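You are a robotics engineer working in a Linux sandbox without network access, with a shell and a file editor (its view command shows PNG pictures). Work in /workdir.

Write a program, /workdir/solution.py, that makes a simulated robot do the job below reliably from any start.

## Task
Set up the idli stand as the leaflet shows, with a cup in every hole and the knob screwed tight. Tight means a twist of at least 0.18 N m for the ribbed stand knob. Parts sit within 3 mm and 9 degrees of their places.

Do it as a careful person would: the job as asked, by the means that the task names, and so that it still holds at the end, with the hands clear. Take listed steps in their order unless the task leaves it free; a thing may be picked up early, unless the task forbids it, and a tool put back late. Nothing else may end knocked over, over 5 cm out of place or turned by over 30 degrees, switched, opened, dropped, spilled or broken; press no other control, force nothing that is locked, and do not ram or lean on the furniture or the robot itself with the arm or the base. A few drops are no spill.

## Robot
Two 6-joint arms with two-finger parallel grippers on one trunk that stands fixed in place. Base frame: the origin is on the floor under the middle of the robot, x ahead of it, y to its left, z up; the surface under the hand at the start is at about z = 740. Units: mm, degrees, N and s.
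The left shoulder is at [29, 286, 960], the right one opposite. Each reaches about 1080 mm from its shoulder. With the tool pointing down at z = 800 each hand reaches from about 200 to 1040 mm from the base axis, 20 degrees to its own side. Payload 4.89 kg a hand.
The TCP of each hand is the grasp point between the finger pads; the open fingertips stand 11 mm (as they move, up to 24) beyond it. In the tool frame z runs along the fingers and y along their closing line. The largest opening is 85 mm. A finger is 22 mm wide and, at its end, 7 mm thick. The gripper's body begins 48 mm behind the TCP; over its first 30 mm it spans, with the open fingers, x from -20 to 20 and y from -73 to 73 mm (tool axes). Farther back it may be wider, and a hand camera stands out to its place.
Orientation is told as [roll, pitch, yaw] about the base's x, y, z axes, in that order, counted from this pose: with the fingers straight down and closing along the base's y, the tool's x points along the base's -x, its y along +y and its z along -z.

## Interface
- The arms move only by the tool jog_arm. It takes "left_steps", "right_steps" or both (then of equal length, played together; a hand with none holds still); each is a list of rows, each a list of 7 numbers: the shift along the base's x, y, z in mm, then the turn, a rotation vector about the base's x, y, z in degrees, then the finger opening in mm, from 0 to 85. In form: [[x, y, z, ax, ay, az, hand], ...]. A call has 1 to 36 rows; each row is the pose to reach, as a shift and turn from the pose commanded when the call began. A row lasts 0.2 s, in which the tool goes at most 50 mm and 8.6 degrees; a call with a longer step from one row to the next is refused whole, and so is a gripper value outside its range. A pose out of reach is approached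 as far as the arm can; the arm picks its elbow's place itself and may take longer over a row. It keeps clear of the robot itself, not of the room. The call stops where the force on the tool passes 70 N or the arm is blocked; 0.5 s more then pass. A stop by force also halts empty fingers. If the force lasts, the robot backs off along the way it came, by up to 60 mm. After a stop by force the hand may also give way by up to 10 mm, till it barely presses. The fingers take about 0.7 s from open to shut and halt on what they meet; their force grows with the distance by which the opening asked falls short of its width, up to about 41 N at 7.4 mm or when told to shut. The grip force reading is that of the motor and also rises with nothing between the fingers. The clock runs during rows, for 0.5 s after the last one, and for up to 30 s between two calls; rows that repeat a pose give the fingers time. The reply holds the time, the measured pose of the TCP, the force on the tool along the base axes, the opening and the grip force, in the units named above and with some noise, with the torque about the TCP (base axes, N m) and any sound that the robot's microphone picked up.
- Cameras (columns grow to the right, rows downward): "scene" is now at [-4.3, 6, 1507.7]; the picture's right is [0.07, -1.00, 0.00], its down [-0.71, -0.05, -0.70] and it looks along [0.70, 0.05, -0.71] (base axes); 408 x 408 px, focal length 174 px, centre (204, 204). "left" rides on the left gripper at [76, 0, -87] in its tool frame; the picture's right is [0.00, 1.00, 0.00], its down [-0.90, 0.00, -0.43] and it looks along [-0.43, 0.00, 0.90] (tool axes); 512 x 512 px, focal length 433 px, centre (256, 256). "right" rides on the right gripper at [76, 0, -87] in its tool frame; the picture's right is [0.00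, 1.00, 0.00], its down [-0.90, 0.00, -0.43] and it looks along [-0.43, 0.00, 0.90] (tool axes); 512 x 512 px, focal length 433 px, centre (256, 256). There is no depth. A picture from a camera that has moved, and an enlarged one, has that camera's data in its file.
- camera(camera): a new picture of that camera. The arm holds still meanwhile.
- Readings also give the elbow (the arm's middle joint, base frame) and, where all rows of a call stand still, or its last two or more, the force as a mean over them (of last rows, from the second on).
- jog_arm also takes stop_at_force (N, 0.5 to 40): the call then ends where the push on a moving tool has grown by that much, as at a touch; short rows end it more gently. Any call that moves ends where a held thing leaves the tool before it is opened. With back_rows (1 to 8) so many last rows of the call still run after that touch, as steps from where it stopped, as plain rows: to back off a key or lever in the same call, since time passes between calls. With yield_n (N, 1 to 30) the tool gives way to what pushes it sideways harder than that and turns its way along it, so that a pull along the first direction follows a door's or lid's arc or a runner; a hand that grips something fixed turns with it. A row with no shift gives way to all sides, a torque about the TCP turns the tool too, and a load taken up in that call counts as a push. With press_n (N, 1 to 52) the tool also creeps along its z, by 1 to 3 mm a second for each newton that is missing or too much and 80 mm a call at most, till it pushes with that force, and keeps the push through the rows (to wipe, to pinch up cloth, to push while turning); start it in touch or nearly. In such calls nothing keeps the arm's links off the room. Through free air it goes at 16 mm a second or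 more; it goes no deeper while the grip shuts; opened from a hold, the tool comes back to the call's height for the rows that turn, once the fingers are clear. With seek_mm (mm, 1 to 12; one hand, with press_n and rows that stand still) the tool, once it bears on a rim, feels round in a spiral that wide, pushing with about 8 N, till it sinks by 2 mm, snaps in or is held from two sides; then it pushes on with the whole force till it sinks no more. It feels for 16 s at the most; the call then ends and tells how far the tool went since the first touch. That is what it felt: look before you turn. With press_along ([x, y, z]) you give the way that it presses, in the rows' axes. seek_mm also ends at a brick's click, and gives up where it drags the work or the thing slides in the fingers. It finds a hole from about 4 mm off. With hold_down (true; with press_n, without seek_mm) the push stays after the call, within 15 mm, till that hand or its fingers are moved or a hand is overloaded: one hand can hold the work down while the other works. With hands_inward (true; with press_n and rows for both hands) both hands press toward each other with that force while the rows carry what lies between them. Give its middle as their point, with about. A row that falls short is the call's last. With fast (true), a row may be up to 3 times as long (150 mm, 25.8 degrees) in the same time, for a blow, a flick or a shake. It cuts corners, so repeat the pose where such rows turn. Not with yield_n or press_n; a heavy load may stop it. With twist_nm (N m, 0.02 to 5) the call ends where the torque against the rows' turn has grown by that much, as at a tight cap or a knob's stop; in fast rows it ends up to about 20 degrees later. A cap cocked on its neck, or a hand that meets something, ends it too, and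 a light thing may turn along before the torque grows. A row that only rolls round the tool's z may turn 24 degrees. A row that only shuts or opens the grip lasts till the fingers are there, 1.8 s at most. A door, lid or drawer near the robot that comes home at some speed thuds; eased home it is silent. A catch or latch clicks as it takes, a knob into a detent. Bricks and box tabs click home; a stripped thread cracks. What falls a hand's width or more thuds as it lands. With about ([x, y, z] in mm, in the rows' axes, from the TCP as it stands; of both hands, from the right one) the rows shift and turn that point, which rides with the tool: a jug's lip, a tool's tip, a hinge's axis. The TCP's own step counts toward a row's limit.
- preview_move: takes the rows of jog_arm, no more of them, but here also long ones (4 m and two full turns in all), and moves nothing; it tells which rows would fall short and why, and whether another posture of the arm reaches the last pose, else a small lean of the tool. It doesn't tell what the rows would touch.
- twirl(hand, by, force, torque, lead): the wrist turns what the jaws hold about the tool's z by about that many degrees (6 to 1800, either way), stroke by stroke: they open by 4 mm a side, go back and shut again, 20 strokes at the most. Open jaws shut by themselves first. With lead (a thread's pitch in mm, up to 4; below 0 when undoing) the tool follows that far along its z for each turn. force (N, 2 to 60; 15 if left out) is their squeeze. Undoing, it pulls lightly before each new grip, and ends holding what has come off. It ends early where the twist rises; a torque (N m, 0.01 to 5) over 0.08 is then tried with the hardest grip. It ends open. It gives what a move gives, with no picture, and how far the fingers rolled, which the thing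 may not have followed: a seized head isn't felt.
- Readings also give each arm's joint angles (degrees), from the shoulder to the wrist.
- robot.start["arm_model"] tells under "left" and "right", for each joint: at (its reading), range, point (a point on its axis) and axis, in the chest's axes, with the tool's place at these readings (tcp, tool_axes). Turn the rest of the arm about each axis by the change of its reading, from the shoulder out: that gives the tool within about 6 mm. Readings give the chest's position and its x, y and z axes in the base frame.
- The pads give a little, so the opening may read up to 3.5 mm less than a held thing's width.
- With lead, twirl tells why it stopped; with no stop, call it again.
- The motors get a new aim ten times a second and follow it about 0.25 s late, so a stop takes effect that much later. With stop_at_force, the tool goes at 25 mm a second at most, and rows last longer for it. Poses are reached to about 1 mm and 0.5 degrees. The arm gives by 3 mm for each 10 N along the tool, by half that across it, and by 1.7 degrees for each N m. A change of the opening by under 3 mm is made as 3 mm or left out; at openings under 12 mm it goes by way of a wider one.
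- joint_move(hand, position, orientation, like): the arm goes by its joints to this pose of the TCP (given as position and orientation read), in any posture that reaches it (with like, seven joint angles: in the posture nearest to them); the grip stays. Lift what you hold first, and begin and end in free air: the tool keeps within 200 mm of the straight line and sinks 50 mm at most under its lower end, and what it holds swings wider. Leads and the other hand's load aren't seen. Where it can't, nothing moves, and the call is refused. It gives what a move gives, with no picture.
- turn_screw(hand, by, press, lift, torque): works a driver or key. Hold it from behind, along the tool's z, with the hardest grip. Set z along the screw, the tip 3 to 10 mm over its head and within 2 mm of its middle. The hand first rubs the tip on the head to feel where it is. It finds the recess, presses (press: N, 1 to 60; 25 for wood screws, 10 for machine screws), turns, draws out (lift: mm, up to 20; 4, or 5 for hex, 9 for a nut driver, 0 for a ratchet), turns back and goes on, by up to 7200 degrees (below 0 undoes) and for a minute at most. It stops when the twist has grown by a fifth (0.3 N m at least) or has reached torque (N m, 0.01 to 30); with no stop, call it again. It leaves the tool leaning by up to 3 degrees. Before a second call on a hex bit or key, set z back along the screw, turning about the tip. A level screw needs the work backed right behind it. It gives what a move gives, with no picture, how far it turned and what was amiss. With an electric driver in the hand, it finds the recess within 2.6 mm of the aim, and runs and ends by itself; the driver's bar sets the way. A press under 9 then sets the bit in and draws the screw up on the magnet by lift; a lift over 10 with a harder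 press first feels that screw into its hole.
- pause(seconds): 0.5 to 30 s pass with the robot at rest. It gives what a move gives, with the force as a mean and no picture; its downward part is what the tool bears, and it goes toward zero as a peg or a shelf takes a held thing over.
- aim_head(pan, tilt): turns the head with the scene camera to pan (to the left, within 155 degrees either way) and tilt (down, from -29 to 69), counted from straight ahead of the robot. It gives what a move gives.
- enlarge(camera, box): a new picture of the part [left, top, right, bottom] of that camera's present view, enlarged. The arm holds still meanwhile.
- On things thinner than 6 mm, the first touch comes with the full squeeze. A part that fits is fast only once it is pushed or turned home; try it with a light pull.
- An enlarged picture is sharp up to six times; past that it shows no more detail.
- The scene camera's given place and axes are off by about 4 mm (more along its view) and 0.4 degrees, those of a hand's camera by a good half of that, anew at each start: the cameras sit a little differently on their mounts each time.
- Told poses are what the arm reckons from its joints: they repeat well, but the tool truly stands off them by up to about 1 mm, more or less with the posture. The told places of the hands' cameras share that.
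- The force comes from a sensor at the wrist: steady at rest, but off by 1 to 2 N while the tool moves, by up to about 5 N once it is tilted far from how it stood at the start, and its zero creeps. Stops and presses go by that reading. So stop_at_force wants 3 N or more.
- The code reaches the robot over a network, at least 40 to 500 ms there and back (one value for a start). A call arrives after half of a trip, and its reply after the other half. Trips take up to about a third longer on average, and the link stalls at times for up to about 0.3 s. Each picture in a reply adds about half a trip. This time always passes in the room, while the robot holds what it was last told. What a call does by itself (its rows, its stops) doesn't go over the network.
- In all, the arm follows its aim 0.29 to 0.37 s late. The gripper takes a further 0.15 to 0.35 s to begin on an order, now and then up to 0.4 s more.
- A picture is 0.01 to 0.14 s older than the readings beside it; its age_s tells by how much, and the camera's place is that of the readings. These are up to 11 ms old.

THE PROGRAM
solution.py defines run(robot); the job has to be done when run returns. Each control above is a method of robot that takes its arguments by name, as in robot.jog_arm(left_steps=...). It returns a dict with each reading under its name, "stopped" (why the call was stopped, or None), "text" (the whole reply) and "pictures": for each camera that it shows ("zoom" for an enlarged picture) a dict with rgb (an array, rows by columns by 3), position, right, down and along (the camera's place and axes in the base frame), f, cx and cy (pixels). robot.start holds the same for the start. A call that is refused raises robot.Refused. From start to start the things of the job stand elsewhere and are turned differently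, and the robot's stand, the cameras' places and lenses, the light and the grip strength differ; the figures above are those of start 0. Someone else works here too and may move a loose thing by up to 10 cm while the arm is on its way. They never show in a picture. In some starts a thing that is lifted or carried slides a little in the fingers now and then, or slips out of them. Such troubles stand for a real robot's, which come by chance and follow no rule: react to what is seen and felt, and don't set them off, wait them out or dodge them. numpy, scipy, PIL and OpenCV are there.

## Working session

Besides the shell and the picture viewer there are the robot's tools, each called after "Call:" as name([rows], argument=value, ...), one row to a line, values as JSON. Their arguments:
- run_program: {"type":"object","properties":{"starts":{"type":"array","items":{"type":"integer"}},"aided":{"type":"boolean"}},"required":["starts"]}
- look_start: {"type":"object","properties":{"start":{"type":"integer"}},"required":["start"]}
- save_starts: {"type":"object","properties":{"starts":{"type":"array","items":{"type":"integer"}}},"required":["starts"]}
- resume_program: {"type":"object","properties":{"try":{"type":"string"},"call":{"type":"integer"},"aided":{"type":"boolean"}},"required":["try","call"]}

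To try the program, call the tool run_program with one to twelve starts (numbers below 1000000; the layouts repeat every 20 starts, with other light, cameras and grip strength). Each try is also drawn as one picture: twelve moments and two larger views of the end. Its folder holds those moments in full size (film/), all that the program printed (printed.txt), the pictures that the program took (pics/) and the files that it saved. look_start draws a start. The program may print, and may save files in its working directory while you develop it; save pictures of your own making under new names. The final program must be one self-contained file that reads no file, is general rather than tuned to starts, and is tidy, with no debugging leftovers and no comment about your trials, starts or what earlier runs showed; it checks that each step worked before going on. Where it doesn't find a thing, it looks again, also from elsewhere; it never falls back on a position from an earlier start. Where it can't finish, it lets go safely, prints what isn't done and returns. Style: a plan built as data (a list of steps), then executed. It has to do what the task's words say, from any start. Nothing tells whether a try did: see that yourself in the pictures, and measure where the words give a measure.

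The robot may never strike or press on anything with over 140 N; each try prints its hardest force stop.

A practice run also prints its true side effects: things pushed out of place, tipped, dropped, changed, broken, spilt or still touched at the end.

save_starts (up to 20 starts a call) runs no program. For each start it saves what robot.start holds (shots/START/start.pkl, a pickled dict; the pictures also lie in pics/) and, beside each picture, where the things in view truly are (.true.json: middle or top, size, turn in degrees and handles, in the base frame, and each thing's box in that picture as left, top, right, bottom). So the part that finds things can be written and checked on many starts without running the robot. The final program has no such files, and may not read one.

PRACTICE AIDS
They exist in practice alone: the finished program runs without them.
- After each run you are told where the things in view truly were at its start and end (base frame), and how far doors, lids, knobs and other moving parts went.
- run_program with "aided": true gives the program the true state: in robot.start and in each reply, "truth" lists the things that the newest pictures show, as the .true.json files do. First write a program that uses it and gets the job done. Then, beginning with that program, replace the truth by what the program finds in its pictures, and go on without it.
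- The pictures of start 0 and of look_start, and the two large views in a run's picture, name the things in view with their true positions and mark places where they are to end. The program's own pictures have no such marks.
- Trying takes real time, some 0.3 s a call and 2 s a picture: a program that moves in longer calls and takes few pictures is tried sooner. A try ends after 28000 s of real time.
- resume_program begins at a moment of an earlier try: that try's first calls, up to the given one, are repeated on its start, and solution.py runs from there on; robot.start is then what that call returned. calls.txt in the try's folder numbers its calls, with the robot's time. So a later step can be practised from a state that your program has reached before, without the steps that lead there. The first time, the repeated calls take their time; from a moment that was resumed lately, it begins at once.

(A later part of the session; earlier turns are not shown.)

Call:
run_program(starts=[0,6,15], aided=true)

```text
start 0: the program ran to its end; ended at 339 s after 137 calls; force stops 0; side effects: id plate0 is still touched; picture: runs/012_start0/film.png
truly, at the start (base frame, mm): idli stand foot middle [735.0, 50.0, 821.0], turned -12.0 degrees; black spacer middle [810.0, 405.0, 756.0], turned 90.0 degrees; four-hole steamer plate middle [618.0, 440.0, 755.0], turned -90.0 degrees; idli cup middle [577.0, -111.0, 757.0], turned -86.0 degrees; idli cup middle [583.0, -197.0, 757.0], turned -86.0 degrees; idli cup middle [589.0, -282.0, 757.0], turned -86.0 degrees; idli cup middle [594.0, -368.0, 757.0], turned -86.0 degrees; four-hole steamer plate middle [618.0, 256.0, 755.0], turned -90.0 degrees; idli cup middle [663.0, -105.0, 757.0], turned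 -86.0 degrees; idli cup middle [669.0, -191.0, 757.0], turned -86.0 degrees; idli cup middle [863.0, -192.0, 753.0], turned -153.0 degrees; idli cup middle [680.0, -363.0, 757.0], turned -86.0 degrees; black spacer middle [956.0, 305.0, 752.0], turned 63.0 degrees; four-hole steamer plate middle [802.0, 256.0, 755.0], turned -90.0 degrees; idli cup middle [855.0, -82.0, 753.0], turned 56.0 degrees; idli cup middle [679.0, -287.0, 757.0], turned 43.0 degrees
truly, at the end (base frame, mm): idli stand foot middle [735.0, 50.0, 821.0], turned -12.0 degrees; black spacer middle [810.0, 405.0, 756.0], turned 90.0 degrees; four-hole steamer plate middle [618.0, 440.0, 789.0], turned -93.0 degrees; idli cup middle [577.0, -111.0, 757.0], turned -86.0 degrees; idli cup middle [583.0, -197.0, 757.0], turned -86.0 degrees; idli cup middle [589.0, -282.0, 757.0], turned -86.0 degrees; idli cup middle [594.0, -368.0, 757.0], turned -86.0 degrees; four-hole steamer plate middle [618.0, 256.0, 755.0], turned -90.0 degrees; idli cup middle [663.0, -105.0, 757.0], turned -86.0 degrees; idli cup middle [669.0, -191.0, 757.0], turned -86.0 degrees; idli cup middle [863.0, -192.0, 753.0], turned -153.0 degrees; idli cup middle [680.0, -363.0, 757.0], turned -86.0 degrees; black spacer middle [956.0, 305.0, 752.0], turned 63.0 degrees; four-hole steamer plate middle [802.0, 256.0, 755.0], turned -90.0 degrees; idli cup middle [855.0, -82.0, 753.0], turned 56.0 degrees; idli cup middle [679.0, -287.0, 757.0], turned 43.0 degrees
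find the foot and its rod: the pictures of the cup disagree
find the foot and its rod: the pictures of the cup disagree
find the foot and its rod: the pictures of the cup disagree
find the foot and its rod: the pictures of the cup disagree
slide plate 1 down the rod: the plate does not show in the left hand
slide plate 1 down the rod: the plate does not show in the left hand
slide plate 1 down the rod: the plate does not show in the left hand
slide plate 1 down the rod: the plate does not show in the left hand
slide plate 1 down the rod: the plate does not show in the left hand
slide plate 1 down the rod: the plate does not show in the left hand
Not done: slide plate 1 down the rod; set cup 1 into plate 1; set cup 2 into plate 1; set cup 3 into plate 1; set cup 4 into plate 1; check tier 1; slide spacer 2 down the rod; slide plate 2 down the rod; set cup 1 into plate 2; set cup 2 into plate 2; set cup 3 into plate 2; set cup 4 into plate 2; check tier 2; slide spacer 3 down the rod; slide plate 3 down the rod; set cup 1 into plate 3; set cup 2 into plate 3; set cup 3 into plate 3; set cup 4 into plate 3; check tier 3; screw the knob tight; draw the hands clear

start 6: the program ran to its end; ended at 1127 s after 574 calls; force stops 0; side effects: id spacer0 is still touched; picture: runs/012_start6/film.png
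truly, at the start (base frame, mm): idli stand foot middle [804.0, 172.0, 821.0], turned 76.0 degrees; black spacer middle [928.0, 491.0, 756.0], turned -159.0 degrees; four-hole steamer plate middle [671.0, 535.0, 755.0], turned -90.0 degrees; idli cup middle [642.0, 27.0, 757.0], turned -94.0 degrees; idli cup middle [635.0, -59.0, 757.0], turned -94.0 degrees; idli cup middle [628.0, -145.0, 757.0], turned -94.0 degrees; idli cup middle [622.0, -230.0, 757.0], turned -94.0 degrees; black spacer middle [810.0, 531.0, 756.0], turned -168.0 degrees; four-hole steamer plate middle [671.0, 351.0, 755.0], turned -90.0 degrees; idli cup middle [727.0, 20.0, 757.0], turned -94.0 degrees; idli cup middle [800.0, -71.0, 757.0], turned -19.0 degrees; idli cup middle [965.0, -186.0, 753.0], turned -20.0 degrees; idli cup middle [708.0, -237.0, 757.0], turned -94.0 degrees; four-hole steamer plate middle [855.0, 351.0, 755.0], turned -90.0 degrees; idli cup middle [813.0, 14.0, 757.0], turned -94.0 degrees; idli cup middle [908.0, -68.0, 753.0], turned -70.0 degrees
truly, at the end (base frame, mm): idli stand foot middle [795.0, 169.0, 821.0], turned 75.0 degrees; black spacer middle [793.0, 167.0, 925.0], turned -157.0 degrees; four-hole steamer plate middle [671.0, 535.0, 755.0], turned -90.0 degrees; idli cup middle [642.0, 27.0, 757.0], turned -94.0 degrees; idli cup middle [635.0, -59.0, 757.0], turned -94.0 degrees; idli cup middle [628.0, -145.0, 757.0], turned -94.0 degrees; idli cup middle [622.0, -230.0, 757.0], turned -94.0 degrees; black spacer middle [794.0, 169.0, 764.0], turned 172.0 degrees; four-hole steamer plate middle [671.0, 351.0, 755.0], turned -90.0 degrees; idli cup middle [727.0, 20.0, 757.0], turned -94.0 degrees; idli cup middle [800.0, -71.0, 757.0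], turned -19.0 degrees; idli cup middle [965.0, -186.0, 753.0], turned -20.0 degrees; idli cup middle [708.0, -237.0, 757.0], turned -94.0 degrees; four-hole steamer plate middle [855.0, 351.0, 755.0], turned -90.0 degrees; idli cup middle [813.0, 14.0, 757.0], turned -94.0 degrees; idli cup middle [908.0, -68.0, 753.0], turned -70.0 degrees
find the foot and its rod: the pictures of the cup disagree
slide spacer 1 down the rod: the spacer has slipped out of the left hand
slide spacer 1 down the rod: the spacer does not find its seat
slide spacer 1 down the rod: the spacer does not find its seat
slide spacer 1 down the rod: the spacer does not find its seat
slide spacer 1 down the rod: the spacer does not find its seat
slide spacer 1 down the rod: the spacer does not find its seat
Not done: slide spacer 1 down the rod; slide plate 1 down the rod; set cup 1 into plate 1; set cup 2 into plate 1; set cup 3 into plate 1; set cup 4 into plate 1; check tier 1; slide spacer 2 down the rod; slide plate 2 down the rod; set cup 1 into plate 2; set cup 2 into plate 2; set cup 3 into plate 2; set cup 4 into plate 2; check tier 2; slide spacer 3 down the rod; slide plate 3 down the rod; set cup 1 into plate 3; set cup 2 into plate 3; set cup 3 into plate 3; set cup 4 into plate 3; check tier 3; screw the knob tight; draw the hands clear

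start 15: the program ran to its end; ended at 1306 s after 554 calls; force stops 0; side effects: id spacer1 is still touched; picture: runs/012_start15/film.png
truly, at the start (base frame, mm): idli stand foot middle [834.0, 95.0, 821.0], turned 165.0 degrees; black spacer middle [1023.0, 430.0, 752.0], turned -74.0 degrees; four-hole steamer plate middle [660.0, 487.0, 755.0], turned -92.0 degrees; idli cup middle [652.0, -48.0, 757.0], turned -90.0 degrees; idli cup middle [652.0, -134.0, 757.0], turned -90.0 degrees; idli cup middle [652.0, -220.0, 757.0], turned -90.0 degrees; idli cup middle [652.0, -306.0, 757.0], turned -90.0 degrees; black spacer middle [995.0, 339.0, 752.0], turned 119.0 degrees; four-hole steamer plate middle [653.0, 303.0, 755.0], turned -92.0 degrees; idli cup middle [738.0, -48.0, 757.0], turned -90.0 degrees; idli cup middle [738.0, -134.0, 757.0], turned -90.0 degrees; idli cup middle [817.0, -148.0, 757.0], turned 77.0 degrees; idli cup middle [738.0, -306.0, 757.0], turned -90.0 degrees; black spacer middle [814.0, 445.0, 756.0], turned -75.0 degrees; four-hole steamer plate middle [837.0, 296.0, 755.0], turned -92.0 degrees; idli cup middle [824.0, -48.0, 757.0], turned -90.0 degrees
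truly, at the end (base frame, mm): idli stand foot middle [825.0, 91.0, 821.0], turned 166.0 degrees; black spacer middle [1023.0, 430.0, 752.0], turned -74.0 degrees; four-hole steamer plate middle [660.0, 487.0, 755.0], turned -92.0 degrees; idli cup middle [652.0, -48.0, 757.0], turned -90.0 degrees; idli cup middle [652.0, -134.0, 757.0], turned -90.0 degrees; idli cup middle [652.0, -220.0, 757.0], turned -90.0 degrees; idli cup middle [652.0, -306.0, 757.0], turned -90.0 degrees; black spacer middle [827.0, 91.0, 926.0], turned 161.0 degrees; four-hole steamer plate middle [653.0, 303.0, 755.0], turned -92.0 degrees; idli cup middle [738.0, -48.0, 757.0], turned -90.0 degrees; idli cup middle [738.0, -134.0, 757.0], turned -90.0 degrees; idli cup middle [817.0, -148.0, 757.0], turned 77.0 degrees; idli cup middle [738.0, -306.0, 757.0], turned -90.0 degrees; black spacer middle [824.0, 92.0, 764.0], turned -150.0 degrees; four-hole steamer plate middle [837.0, 296.0, 755.0], turned -92.0 degrees; idli cup middle [824.0, -48.0, 757.0], turned -90.0 degrees
slide spacer 1 down the rod: the spacer has slipped out of the left hand
slide spacer 1 down the rod: the spacer does not find its seat
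slide spacer 1 down the rod: the spacer does not find its seat
slide spacer 1 down the rod: the spacer does not find its seat
slide spacer 1 down the rod: the spacer does not find its seat
slide spacer 1 down the rod: the spacer does not find its seat
Not done: slide spacer 1 down the rod; slide plate 1 down the rod; set cup 1 into plate 1; set cup 2 into plate 1; set cup 3 into plate 1; set cup 4 into plate 1; check tier 1; slide spacer 2 down the rod; slide plate 2 down the rod; set cup 1 into plate 2; set cup 2 into plate 2; set cup 3 into plate 2; set cup 4 into plate 2; check tier 2; slide spacer 3 down the rod; slide plate 3 down the rod; set cup 1 into plate 3; set cup 2 into plate 3; set cup 3 into plate 3; set cup 4 into plate 3; check tier 3; screw the knob tight; draw the hands clear
```

```bash
cd /workdir; grep -v detect runs/012_start0/log.txt | cut -c1-200 | sed -n '7,11p;32,60p'; echo; grep -v -E "detect|locate (cup|plate)" runs/012_start6/log.txt | cut -c1-200 | head -48
```

```text
[17 t39]   mount [-1.6 -1.9  0.2] [2.2 0.  0. ] plate [619.3 439.9 744. ] y0.2 tilt0.0 s0.63 err [ 1.3 -0.1  0. ] tilt 0 dyaw 0.2
[26 t69]   locate cup [ 597.  -371.2  737.5] y0.0 tilt0.0 s0.64 err [ 3.  -3.2 -6.5] tilt 0 moved [-2.5 -4.2 -6.5]
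[26 t69]   locate cup [ 598.7 -365.1  737.7] y0.0 tilt0.0 s0.58 err [ 4.7  2.9 -6.3] tilt 0 moved [-0.8  1.9 -6.3]
[26 t69]   locate cup [ 592.5 -364.5  741.2] y0.0 tilt1.8 s0.59 err [-1.3  3.1 -2.8] tilt 0 moved [-7.   2.4 -2.8]
[26 t69]   locate cup [ 601.2 -368.7  740.3] y0.0 tilt0.0 s0.64 err [ 7.2 -0.7 -3.7] tilt 0 moved [ 1.6 -1.8 -3.7]
[90 t230]   locate cup [ 597.2 -371.   737.6] y0.0 tilt0.0 s0.64 err [ 3.2 -3.  -6.4] tilt 0 moved [-2.3 -4.  -6.4]
[90 t230]   locate cup [ 598.6 -364.9  737.3] y0.0 tilt0.0 s0.57 err [ 4.6  3.1 -6.7] tilt 0 moved [-0.9  2.1 -6.7]
[90 t230]   locate cup [ 592.6 -364.6  741.3] y0.0 tilt1.8 s0.60 err [-1.3  3.  -2.7] tilt 0 moved [-7.   2.4 -2.7]
[90 t230]   locate cup [ 601.  -368.8  740.2] y0.0 tilt0.0 s0.65 err [ 7.  -0.8 -3.8] tilt 0 moved [ 1.5 -1.8 -3.8]
[90 t230]   mount [-2.5 -0.4 -6.9] [ 0.7 -0.6  0.2] cup [ 594.3 -367.1  744. ] y0.0 tilt0.0 s0.61 err [0.3 0.9 0. ] tilt 0
[95 t249]   follow_stand foot [735.   50.6 740.9] y0.0 tilt0.0 s0.37 err [0.  0.6 1.4] tilt 0 dyaw 12.0 moved [ 0.3 -0.7]
[101 t259]   rod [-12.    1.2] err [0.  0.6 1.4] tilt 0 dyaw 0.0
[101 t259] STEP slide spacer 1 down the rod cpu 32
[101 t259]  take left spacer [753.9 437.9 744. ] score 17.0 lean 37 yaw 10
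[104 t267]   locate spacer [754.5 436.3 744.7] y0.0 tilt0.0 s0.56 err [-0.5 -0.7  0.7] tilt 0 moved [ 0.6 -1.6  0.7]
[104 t267]   locate knob [762.6 437.4 738.9] y0.0 tilt0.0 s0.12  moved [ 8.7 -0.5 -5.1]
[111 t281]   follow_stand foot [734.2  50.4 740.6] y-12.0 tilt0.0 s0.44 err [-0.8  0.4  1.1] tilt 0 dyaw 0.0 moved [-1.5 -0.4]
[111 t281]   measure_held spacer [736.   51.5 915.2] y-32.1 tilt1.0 s0.50 err [-0.2  0.5  1.2] tilt 0 slid [ 0.7 -0.6  0.6] w22.4
[114 t293]    > stopped in row 6 (left hand): touch [724.6, 54.8, 788.0] F [-0.2, -0.2, 2.3] M [-0.02, 0.08, -0.02] w 22.4
[114 t293]   lower over seat [ 0.5 -0.   1.1]
[117 t296]   follow_stand foot [734.1  50.9 740.6] y-12.0 tilt0.0 s0.54 err [-0.9  0.9  1.1] tilt 0 dyaw 0.0 moved [-0.1  0.6]
[117 t296]   check_seated spacer [734.5  50.8 752.4] y-32.0 tilt0.1 s0.54 err [ 0.5 -0.2  0.4] tilt 0 off [ 0.4 -0.2 -0.2]
[117 t296] STEP slide plate 1 down the rod cpu 34
[117 t296]  take left plate [616.7 439.8 744. ] score 16.8 lean 37 yaw 10
[120 t304]   locate plate [618.3 439.7 744.2] y0.4 tilt0.0 s0.61 err [ 0.3 -0.3  0.2] tilt 0 dyaw 0.4 moved [ 1.5 -0.1  0.2]
[127 t319]   follow_stand foot [733.9  49.6 740.6] y-12.0 tilt0.0 s0.59 err [-1.1 -0.4  1.1] tilt 0 dyaw 0.0 moved [-0.2 -1.3]
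[127 t319] TROUBLE the plate does not show in the left hand
[127 t319]   measure_held plate [733.2  48.6 916.2] y-11.5 tilt0.6 s0.19 err [ 0.3 -2.4  2.2] tilt 1 dyaw -4.5 slid [-0.4 -2.6  2.3] w21.1
[129 t325] TROUBLE the plate does not show in the left hand
[129 t325]   measure_held plate [616.9 439.5 779.6] y-11.6 tilt0.1 s0.17 err [-0.  -0.5  0.6] tilt 0 dyaw -8.6 slid [-0.6 -0.6 -4.7] w20.8
[131 t328] TROUBLE the plate does not show in the left hand
[131 t328]   measure_held plate [618.1 438.9 779.6] y-11.5 tilt0.2 s0.17 err [ 0.2 -0.1  0.6] tilt 0 dyaw -8.5 slid [-0.7 -0.6 -4.7] w20.8
[133 t332] TROUBLE the plate does not show in the left hand
[133 t332]   measure_held plate [617.2 439.  779.9] y-11.7 tilt0.2 s0.17 err [-0.8 -0.   0.9] tilt 0 dyaw -8.7 slid [-0.8 -0.6 -4.6] w20.8

[0 t0] STEP find the foot and its rod cpu 1
[9 t8]   find_stand foot [813.1 173.7 740. ] y0.0 tilt0.0 s0.51 err [9.1 1.7 0.5] tilt 0 dyaw 14.0
[18 t32]   mount [ 0.4  0.8 -4.1] [-0.3 -0.  -0.4] plate [670.7 352.3 744. ] y0.2 tilt0.0 s0.67 err [-0.3  1.3  0. ] tilt 0 dyaw 0.2
[27 t57] TROUBLE the pictures of the cup disagree
[35 t65]   find_stand foot [804.  173.4 740. ] y0.0 tilt0.0 s0.69 err [0.  1.4 0.5] tilt 0 dyaw 14.0
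[43 t88]   mount [ 0.5 -0.3  1.6] [0.8 0.7 0.6] cup [ 620.5 -230.2  744. ] y0.0 tilt0.0 s0.56 err [-1.5 -0.2  0. ] tilt 0
[48 t104]   follow_stand foot [802.2 173.9 740.4] y0.0 tilt0.0 s0.51 err [-1.8  1.9  0.9] tilt 0 dyaw 14.0 moved [ 0.2 -0. ]
[54 t111]   rod [-13.5   1.2] err [-1.8  1.9  0.9] tilt 0 dyaw 0.5
[54 t111] STEP slide spacer 1 down the rod cpu 16
[54 t111]  take left spacer [807.3 533.4 744. ] score 17.0 lean 37 yaw 20
[57 t117]   locate spacer [808.2 531.3 744.9] y0.0 tilt0.0 s0.56 err [-1.8  0.3  0.9] tilt 0 moved [ 0.9 -2.   0.9]
[57 t117]   locate knob [817.2 534.4 738. ] y0.0 tilt0.0 s0.14  moved [ 9.8  1.1 -6. ]
[64 t128]   follow_stand foot [801.1 173.6 738.5] y-13.5 tilt0.0 s0.36 err [-2.9  1.6 -1. ] tilt 0 dyaw 0.5 moved [-3.1  0.1]
[64 t128]   measure_held spacer [805.6 174.  914.8] y-23.3 tilt0.5 s0.62 err [-0.3  1.   0.8] tilt 0 slid [1.6 0.6 1.1] w22.7
[66 t132]    > stopped in row 9 (left hand): touch [789.8, 173.8, 917.7] F [1.2, 1.4, -1.7] M [-0.22, 0.0, -0.17] w 22.7
[68 t134]    > stopped in row 3 (left hand): touch [788.9, 174.3, 919.2] F [2.0, 0.0, -0.6] M [-0.24, -0.13, -0.16] w 22.7
[70 t137]    > stopped in row 3 (left hand): touch [789.1, 174.1, 918.4] F [1.0, 1.2, -1.7] M [-0.18, 0.02, -0.14] w 22.7
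[72 t139]    > stopped in row 3 (left hand): touch [787.9, 174.4, 919.5] F [3.3, 0.2, -1.5] M [-0.16, -0.06, -0.12] w 22.7
[74 t141]    > stopped in row 3 (left hand): touch [788.0, 174.0, 917.6] F [2.7, 0.9, -1.3] M [-0.14, -0.12, -0.09] w 22.7
[76 t144]    > stopped in row 6 (left hand): touch [789.9, 173.8, 903.9] F [3.1, 0.0, -1.6] M [-0.26, -0.07, -0.21] w 22.7
[78 t146]    > stopped in row 4 (left hand): touch [789.8, 173.8, 896.4] F [4.0, 0.3, -1.0] M [-0.17, -0.05, -0.13] w 22.7
[80 t149]    > stopped in row 5 (left hand): touch [790.5, 173.6, 885.6] F [3.6, 1.1, -2.0] M [-0.21, -0.01, -0.15] w 22.7
[82 t151]    > stopped in row 3 (left hand): touch [790.5, 173.6, 887.7] F [3.4, 1.2, -1.9] M [-0.15, -0.05, -0.1] w 22.7
[85 t158]    > stopped in row 3 (left hand): touch [791.1, 173.4, 788.5] F [1.0, 1.1, -1.2] M [-0.17, 0.04, -0.13] w 22.7
[87 t161]    > stopped in row 4 (left hand): touch [787.6, 174.1, 788.4] F [1.8, 1.1, -0.8] M [-0.18, 0.0, -0.13] w 22.7
[89 t163]    > stopped in row 3 (left hand): touch [786.5, 173.0, 789.6] F [1.3, 1.1, -1.4] M [-0.17, 0.05, -0.12] w 22.7
[92 t166]    > stopped in row 5 (left hand): touch [788.2, 171.7, 787.6] F [1.0, 1.6, -1.0] M [-0.17, 0.06, -0.13] w 22.4
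[94 t169]    > stopped in row 4 (left hand): touch [789.2, 171.4, 787.8] F [0.9, 1.3, -1.6] M [-0.18, 0.0, -0.13] w 22.4
[96 t176]    > heard: thud [790.8, 173.5, 908.0] F [0.3, 2.2, -4.2] M [-0.21, 0.05, -0.13] w 5.6
[96 t176]    > stopped in row 26 (left hand): the held thing left the tool; the commanded pose is now the measured one [790.8, 173.5, 908.0] F [0.3, 2.2, -4.2] M [-0.21, 0.05, -0.13] w 5.6
[96 t176] TROUBLE the spacer has slipped out of the left hand
[96 t176]   lower lost
[104 t185]   find_stand foot [799.4 174.3 740. ] y-13.5 tilt0.0 s0.71 err [-2.6  2.3  0.5] tilt 0 dyaw 0.5
[145 t287]  take left spacer [927. 494. 744.] score 17.0 lean 37 yaw 10
[149 t299]   locate spacer [925.9 492.  744.5] y0.0 tilt0.0 s0.53 err [-2.1  1.   0.5] tilt 0 moved [-1.1 -2.1  0.5]
[149 t299]   locate knob [927.5 488.6 725.9] y0.0 tilt0.0 s0.10  moved [  0.5  -5.4 -18.1]
[156 t311]   follow_stand foot [799.1 174.1 738.5] y-13.5 tilt0.0 s0.42 err [-2.9  2.1 -1. ] tilt 0 dyaw 0.5 moved [-0.3 -0.2]
[156 t311]   measure_held spacer [798.8 175.  916.3] y-13.4 tilt1.3 s0.62 err [-0.9  1.   1.3] tilt 1 slid [-0.   0.6  1.8] w22.4
[158 t314]    > stopped in row 9 (left hand): touch [788.9, 173.7, 917.9] F [1.5, 2.1, -1.1] M [-0.21, -0.14, -0.16] w 22.4
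[160 t317]    > stopped in row 3 (left hand): touch [789.1, 174.2, 917.8] F [2.3, -0.5, -0.8] M [-0.21, -0.12, -0.15] w 22.4
[162 t319]    > stopped in row 3 (left hand): touch [789.9, 173.7, 917.4] F [1.3, 1.1, -1.5] M [-0.17, 0.06, -0.13] w 22.4
[164 t321]    > stopped in row 3 (left hand): touch [787.7, 174.4, 919.3] F [2.0, -1.4, -1.2] M [-0.23, -0.16, -0.14] w 22.4
[166 t323]    > stopped in row 3 (left hand): touch [787.0, 174.3, 919.4] F [3.2, -0.6, -1.5] M [-0.2, -0.04, -0.14] w 22.4
[168 t326]    > stopped in row 4 (left hand): touch [789.1, 174.2, 917.6] F [1.1, 1.1, -1.4] M [-0.18, -0.02, -0.14] w 22.4
[170 t328]    > stopped in row 3 (left hand): touch [788.4, 173.9, 918.7] F [1.6, 2.1, -0.7] M [-0.2, 0.01, -0.16] w 22.4
[172 t334]    > stopped in row 25 (left hand): touch [790.6, 174.5, 811.1] F [0.9, 1.6, -0.5] M [-0.21, 0.0, -0.18] w 22.4
[174 t336]    > stopped in row 3 (left hand): touch [789.4, 175.4, 811.1] F [1.2, 0.6, -0.8] M [-0.19, -0.07, -0.15] w 22.4
[176 t339]    > stopped in row 3 (left hand): touch [787.7, 176.6, 811.2] F [1.4, 1.1, -1.4] M [-0.22, -0.04, -0.15] w 22.4
```

```bash
cd /workdir; grep -v -E "detect|locate (cup|plate)" runs/012_start15/log.txt | cut -c1-200 | head -32; tail -1 runs/012_start15/log.txt; ls runs/012_start0/*.jpg | xargs -n1 basename | tr '\n' ' '
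```

```text
[0 t0] STEP find the foot and its rod cpu 1
[9 t9]   find_stand foot [843.4  91.  740. ] y0.0 tilt0.0 s0.54 err [ 9.4 -4.   0.5] tilt 0 dyaw 15.0
[17 t35]   mount [-1.1  1.1 -4.1] [ 0.8 -0.3  0.4] plate [660.4 488.9 744. ] y-2.1 tilt0.0 s0.59 err [0.4 1.9 0. ] tilt 0 dyaw -0.1
[26 t62]   mount [ 2.  -0.5 -0.1] [0.9 0.4 0.4] cup [ 651.4 -305.6  744. ] y0.0 tilt0.0 s0.56 err [-0.6  0.4  0. ] tilt 0
[31 t79]   follow_stand foot [833.2  96.9 741.5] y0.0 tilt0.0 s0.39 err [-0.8  1.9  2. ] tilt 0 dyaw 15.0 moved [-1.9  0.9]
[37 t88]   rod [-15.5   1.3] err [-0.8  1.9  2. ] tilt 0 dyaw -0.5
[37 t88] STEP slide spacer 1 down the rod cpu 10
[37 t88]  take left spacer [816.6 448.6 744. ] score 17.0 lean 37 yaw 10
[40 t95]   locate spacer [813.5 446.9 744.7] y0.0 tilt0.0 s0.55 err [-0.5  1.9  0.7] tilt 0 moved [-3.1 -1.6  0.7]
[40 t95]   locate knob [819.3 444.8 736.5] y0.0 tilt0.0 s0.14  moved [ 2.7 -3.8 -7.5]
[47 t108]   follow_stand foot [831.9  97.8 741.1] y-15.5 tilt0.0 s0.44 err [-2.1  2.8  1.6] tilt 0 dyaw -0.5 moved [-2.9  0.9]
[47 t108]   measure_held spacer [835.4  98.3 915.1] y-25.3 tilt0.4 s0.54 err [-0.6  2.2  1.1] tilt 0 slid [0.8 1.5 0.6] w22.9
[49 t114]    > stopped in row 17 (left hand): touch [822.1, 99.3, 878.4] F [3.6, -0.7, 2.4] M [0.15, 0.28, 0.09] w 22.9
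[51 t117]    > stopped in row 4 (left hand): touch [821.7, 99.4, 876.3] F [3.2, -1.3, 1.9] M [0.18, 0.32, 0.09] w 22.9
[53 t120]    > stopped in row 5 (left hand): touch [821.8, 99.2, 867.0] F [3.9, -0.4, 2.6] M [0.12, 0.3, 0.05] w 22.9
[55 t123]    > stopped in row 5 (left hand): touch [822.3, 98.4, 856.8] F [1.4, 0.0, 2.9] M [0.1, 0.33, 0.03] w 22.9
[57 t126]    > stopped in row 3 (left hand): touch [821.0, 99.5, 856.1] F [3.4, 0.0, 2.2] M [0.08, 0.23, 0.03] w 22.9
[59 t128]    > stopped in row 3 (left hand): touch [820.3, 98.5, 856.2] F [3.7, -0.2, 1.9] M [0.09, 0.25, 0.04] w 22.9
[61 t131]    > stopped in row 3 (left hand): touch [822.0, 98.7, 858.5] F [3.6, -0.2, 2.0] M [0.13, 0.3, 0.05] w 22.9
[63 t133]    > stopped in row 3 (left hand): touch [821.8, 99.3, 859.4] F [3.3, 1.3, 2.7] M [0.09, 0.23, 0.07] w 22.9
[65 t137]    > stopped in row 6 (left hand): touch [822.3, 98.4, 844.2] F [1.1, -0.8, 2.4] M [0.17, 0.29, 0.07] w 22.9
[67 t139]    > stopped in row 4 (left hand): touch [820.6, 102.1, 842.9] F [3.7, -0.3, 1.8] M [0.1, 0.26, 0.04] w 22.9
[69 t142]    > stopped in row 3 (left hand): touch [820.8, 100.7, 843.5] F [3.7, 1.1, 1.6] M [0.12, 0.3, 0.05] w 22.9
[71 t145]    > stopped in row 3 (left hand): touch [820.8, 100.9, 843.8] F [1.0, 0.2, 2.7] M [0.11, 0.3, 0.03] w 22.9
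[73 t148]    > stopped in row 3 (left hand): touch [820.5, 98.7, 846.2] F [2.9, 1.6, 1.6] M [0.12, 0.28, 0.08] w 22.9
[75 t150]    > stopped in row 3 (left hand): touch [820.5, 97.3, 846.9] F [3.7, 0.0, 2.2] M [0.1, 0.31, 0.02] w 22.9
[77 t155]    > heard: thud [820.3, 97.6, 903.0] F [-0.3, 0.6, 0.5] M [0.16, 0.35, 0.08] w 8.1
[77 t155]    > stopped in row 13 (left hand): the held thing left the tool; the commanded pose is now the measured one [820.3, 97.6, 903.0] F [-0.3, 0.6, 0.5] M [0.16, 0.35, 0.08] w 8.1
[77 t155] TROUBLE the spacer has slipped out of the left hand
[77 t155]   lower lost
[85 t166]   find_stand foot [831.6  95.5 740. ] y-15.5 tilt0.0 s0.51 err [0.6 1.5 0.5] tilt 0 dyaw -0.5
[125 t291]  take left spacer [1000.1  341.5  740. ] score 16.8 lean 37 yaw -20
[554 t1306] END real 1819 cpu 236
o017_loc_plate.jpg o026_loc_cup.jpg o042_loc_cup.jpg o058_loc_cup.jpg o074_loc_cup.jpg o090_loc_cup.jpg o095_follow.jpg o104_loc_knob.jpg o104_loc_spacer.jpg o111_follow.jpg o111_measur.jpg o117_check_.jpg o117_follow.jpg o120_loc_plate.jpg o127_follow.jpg o127_measur.jpg o129_measur.jpg o131_measur.jpg o133_measur.jpg o135_measur.jpg o137_measur.jpg 
```

```bash
cd /workdir && ls && ls dev && wc -l dev/p*.py dev/debug.py && cat dev/p1_model.py
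```

```text
dev
pics
runs
shots
solution.py
start0
view
base0.py
build.sh
debug.py
geo.py
lib.py
m0.pkl
mont.py
mounts.pkl
old
p1_model.py
p2_vision.py
p3_hand.py
p4_arm.py
p5_job.py
t6.py
t7.py
  276 dev/p1_model.py
  330 dev/p2_vision.py
  139 dev/p3_hand.py
   75 dev/p4_arm.py
  500 dev/p5_job.py
   78 dev/debug.py
 1398 total
"""Sets up the idli stand as its leaflet shows: three tiers of spacer, plate and four cups, then the knob.

Every part is found by fitting its known outline to camera pictures, is measured again in the fingers, and is
carried all the way to its seat. Lengths are in mm, angles in degrees, forces in N, torques in N m.
"""
from collections import Counter
from copy import copy
from dataclasses import dataclass, replace
from itertools import product

import cv2
import numpy as np
from scipy import ndimage
from scipy.optimize import least_squares
from scipy.spatial.transform import Rotation

# ---------------------------------------------------------------------------------------------- geometry

UP = np.array([0.0, 0.0, 1.0])


class Trouble(Exception):
    """Something did not go as it should."""


def unit(vectors):
    return vectors / np.maximum(np.linalg.norm(vectors, axis=-1, keepdims=True), 1e-9)


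def turn(axis, degrees):
    return Rotation.from_euler(axis, degrees, degrees=True).as_matrix()


def rotvec(rot):
    return Rotation.from_matrix(rot).as_rotvec(degrees=True)


def wrap(degrees, period=360.0):
    return (degrees + period / 2) % period - period / 2


def bearing(vector):
    return np.degrees(np.arctan2(vector[1], vector[0]))


def apart(a, b):
    """The level distance between two points."""
    return float(np.hypot(a[0] - b[0], a[1] - b[1]))


def circle(count):
    angle = (np.arange(count) + 0.5) * 2 * np.pi / max(count, 1)
    return np.column_stack([np.cos(angle), np.sin(angle), 0 * angle])


def slab(start, way, low, high):
    """Where lines enter and leave the layer between two values."""
    way = np.where(np.abs(way) < 1e-9, 1e-9, way)
    first, second = (low - start) / way, (high - start) / way
    return np.minimum(first, second), np.maximum(first, second)


def stacked(rows):
    return tuple(np.vstack(column) for column in zip(*rows))


@dataclass(eq=False)
class Pose:
    pos: np.ndarray
    rot: np.ndarray

    @property
    def yaw(self):
        return bearing(self.rot[:, 0])

    @property
    def tilt(self):
        return np.degrees(np.arccos(np.clip(self.rot[2, 2], -1, 1)))

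    def local(self, points):
        return (points - self.pos) @ self.rot

    def world(self, points):
        return self.pos + np.asarray(points) @ self.rot.T

    def shifted(self, shift):
        return replace(self, pos=self.pos + shift)

    def spun(self, degrees):
        return replace(self, rot=self.rot @ turn("z", degrees))

    def carry(self, other):
        """A thing that is given in this frame, in the world."""
        return replace(other, pos=self.world(other.pos), rot=self.rot @ other.rot)

    def relative(self, other):
        """A thing that is given in the world, in this frame."""
        return replace(other, pos=self.local(other.pos), rot=self.rot.T @ other.rot)

    def inverse(self):
        return Pose(-self.pos @ self.rot, self.rot.T)


# ---------------------------------------------------------------------------------------------- the kit

TABLE = 740.0
TRAY = TABLE + 4.0
WORK_AREA = ((330.0, 1150.0), (-600.0, 800.0))

HEIGHT = {"foot": 163.0, "spacer": 24.0, "plate": 22.0, "cup": 26.0, "knob": 32.0}
RADIUS = {"foot": 62.0, "spacer": 11.5, "plate": 76.0, "cup": 26.0, "knob": 15.0}
FOOT_SEAT = 12.0
ROD_SHOULDER = 142.3
ROD_CORNERS = 4.0 * np.sqrt(2) * circle(4)
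CUP_SINK = 7.0
HOLES = 47.5 * circle(4)
VENTS = [radius * turn("z", angle)[:, 0] for angle in (0, 90, 180, 270) for radius in (52.5, 60.5, 68.5)]


@dataclass(frozen=True)
class Drum:
    """A cylinder in a part's frame; `edges` names what shows of it: top, bottom, wall."""
    radius: float
    bottom: float
    top: float
    edges: str = "tbw"
    centre: tuple = (0.0, 0.0)
    hollow: bool = False


SHAPES = {
    "foot": [Drum(62, 0, 6, "t"), Drum(4, 6, ROD_SHOULDER, ""), Drum(2.9, 146, 162, "w")],
    "spacer": [Drum(11.5, 0.4, 23.6), Drum(6.6, 23.9, 24, "t", hollow=True)],
    "plate": [Drum(75.8, 0, 3, "tb"), Drum(11, 6, 21.2, "tw")]
    + [Drum(22.6, 0, 3, "tb", tuple(centre[:2]), True) for centre in HOLES]
    + [Drum(1.8, 0, 3, "t", tuple(centre[:2]), True) for centre in VENTS],
    "cup": [Drum(26.5, 11.4, 26, "t"), Drum(25, 11.4, 26, "tb", hollow=True), Drum(20.7, 10.7, 10.8, "t", hollow=True),
            Drum(26, 10, 10.6, ""), Drum(16, 0, 10, "")],
    "knob": [Drum(15, 19, 31), Drum(9, 7, 19, "w"), Drum(10.9, 0, 5, "bw")],
}


@dataclass(eq=False)
class Part(Pose):
    """A part at a pose: `pos` is the middle of its underside, the z of `rot` its axis."""
    kind: str
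    score: float = 0.0

    @classmethod
    def upright(cls, kind, pos, yaw=0.0):
        return cls(np.array(pos, float), turn("z", yaw), kind)

    @property
    def middle(self):
        return self.world(UP * HEIGHT[self.kind] / 2)

    def solids(self):
        return [drum for drum in SHAPES[self.kind] if not drum.hollow]

    def skin(self):
        """Points on the part's rims and on its thin walls, to keep clear of."""
        rings = [drum.radius * circle(int(1.2 * drum.radius) + 3) + height * UP for drum in self.solids()
                 for height in np.linspace(drum.bottom, drum.top, 2 + int((drum.top - drum.bottom) / 10))]
        return self.world(np.vstack(rings))

    def distance(self, points):
        """How far the points lie from the part; below 0 inside it."""
        local = self.local(points)
        radial, height = np.hypot(local[:, 0], local[:, 1]), local[:, 2]
        beyond = np.array([[radial - d.radius, np.maximum(d.bottom - height, height - d.top)] for d in self.solids()])
        return (np.linalg.norm(np.maximum(beyond, 0), axis=1) + np.minimum(beyond.max(1), 0)).min(0)

    def hides(self, points, eye):
        """Which of the points the part hides from the eye."""
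        start = self.local(points)
        way = self.local(eye) - start
        square = (way[:, :2] ** 2).sum(1) + 1e-9
        closest = -(way[:, :2] * start[:, :2]).sum(1) / square
        hidden = np.zeros(len(points), bool)
        for drum in self.solids():
            enter, leave = slab(start[:, 2], way[:, 2], drum.bottom + 0.05, drum.top - 0.05)
            excess = ((start[:, :2] ** 2).sum(1) - (drum.radius - 0.1) ** 2) / square
            half = np.sqrt(np.maximum(closest ** 2 - excess, 0))
            enter = np.maximum(np.maximum(enter, closest - half), 0)
            leave = np.minimum(np.minimum(leave, closest + half), 1)
            blocked = leave > enter
            ends = start[:, :2] + np.stack([enter, leave])[..., None] * way[:, :2]
            for hole in SHAPES[self.kind]:
                if hole.hollow and hole.bottom <= drum.bottom and blocked.any():
                    blocked &= (np.linalg.norm(ends - hole.centre, axis=2) > hole.radius + 0.1).any(0)
            hidden |= blocked
        return hidden

    def outline(self, eye, spacing):
        """Points on the part's edges as the eye sees them, with their tangents and outward directions."""
        seen_from = self.local(eye)
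        reach = np.hypot(*seen_from[:2])
        rows = []
        for drum in SHAPES[self.kind]:
            out = circle(int(min(2 * np.pi * drum.radius / spacing, 96)))
            for letter, height in (("t", drum.top), ("b", drum.bottom)):
                if letter in drum.edges and len(out) >= 6:
                    rim = [*drum.centre, height] + drum.radius * out
                    rows.append((rim, np.cross(UP, out), -out if drum.hollow else out))
            if "w" in drum.edges and reach > 2 * drum.radius:
                heights = np.arange(drum.bottom + spacing / 2, drum.top, spacing)[:, None]
                for side in (-1, 1):
                    out = turn("z", bearing(seen_from) + side * np.degrees(np.arccos(drum.radius / reach)))[:, 0]
                    rows.append((drum.radius * out + heights * UP, UP + 0 * heights, out + 0 * heights))
        points, along, out = stacked(rows)
        return self.world(points), along @ self.rot.T, out @ self.rot.T


@dataclass(eq=False)
class Stand(Part):
    """The foot, turned as its square rod is, and the parts on it in its own frame."""
    load: tuple = ()

    def members(self):
        return [Part(self.pos, self.rot, "foot")] + [self.carry(part) for part in self.load]

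    def skin(self):
        corners = self.world(ROD_CORNERS[:, None] + np.linspace(FOOT_SEAT, ROD_SHOULDER, 14)[:, None] * UP)
        return np.vstack([*corners, *(part.skin() for part in self.members())])

    def distance(self, points):
        return np.min([part.distance(points) for part in self.members()], 0)

    def hides(self, points, eye):
        return np.any([part.hides(points, eye) for part in self.members()], 0)

    def outline(self, eye, spacing):
        rows = [part.outline(eye, spacing) for part in self.members()]
        heights = np.arange(FOOT_SEAT + 4, ROD_SHOULDER - 2, spacing)[:, None]
        across = unit(np.cross(UP, eye - self.pos))
        corners = ROD_CORNERS @ self.rot.T
        for out in (across, -across):
            corner = corners[(corners @ out).argmax()]
            rows.append((self.pos + corner + heights * UP, UP + 0 * heights, out + 0 * heights))
        for first, second in zip(corners, np.roll(corners, 1, 0)):
            if unit(first + second) @ unit((eye - self.pos) * [1, 1, 0]) > 0.3:
                edge = self.pos + ROD_SHOULDER * UP + np.linspace(first, second, 2 + int(12 / spacing))[1:-1]
                rows.append((edge, unit(second - first) + 0 * edge, UP + 0 * edge))
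        return stacked(rows)


class Leaflet(Part):
    """The leaflet on its prop, a wedge: `pos` is the middle of its lower edge, and it leans back along its x."""
    HALF_WIDTH, LENGTH, DEPTH = 210.0, 300.0, 195.0
    SLOPE = turn("y", 29)[:, 2]

    def skin(self):
        top = self.LENGTH * self.SLOPE
        ridge = np.vstack([np.linspace(0, 1, 21)[:, None] * top, np.linspace(top, [self.DEPTH, 0, 0], 18)])
        ribs = [ridge + [0, y, 0] for y in np.linspace(-self.HALF_WIDTH, self.HALF_WIDTH, 22)]
        ends = [ridge * [1, 1, share] + [0, side * self.HALF_WIDTH, 0] for share in (0.2, 0.4, 0.6, 0.8) for side in (-1, 1)]
        return self.world(np.vstack(ribs + ends))

    def hides(self, points, eye):
        start = self.local(points)
        way = self.local(eye) - start
        front = np.array([-self.SLOPE[2], 0.0, self.SLOPE[0]])
        enter, leave = zip(slab(start @ front, way @ front, -1e4, -1), slab(start[:, 0], way[:, 0], 0, self.DEPTH),
                           slab(start[:, 1], way[:, 1], -self.HALF_WIDTH, self.HALF_WIDTH),
                           slab(start[:, 2], way[:, 2], 0, self.LENGTH * self.SLOPE[2]))
        return np.minimum(np.min(leave, 0), 1) > np.maximum(np.max(enter, 0), 0)

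    def outline(self, eye, spacing):
        across = np.array([0.0, 1.0, 0.0])
        lower = np.linspace(-self.HALF_WIDTH, self.HALF_WIDTH, 30)[:, None]
        upright = np.linspace(5, 130, 12)[:, None]
        rows = [(lower * across, across + 0 * lower, -self.SLOPE + 0 * lower)]
        for out in (across, -across):
            rows.append((upright * self.SLOPE + self.HALF_WIDTH * out, self.SLOPE + 0 * upright, out + 0 * upright))
        points, along, out = stacked(rows)
        return self.world(points), along @ self.rot.T, out @ self.rot.T
```

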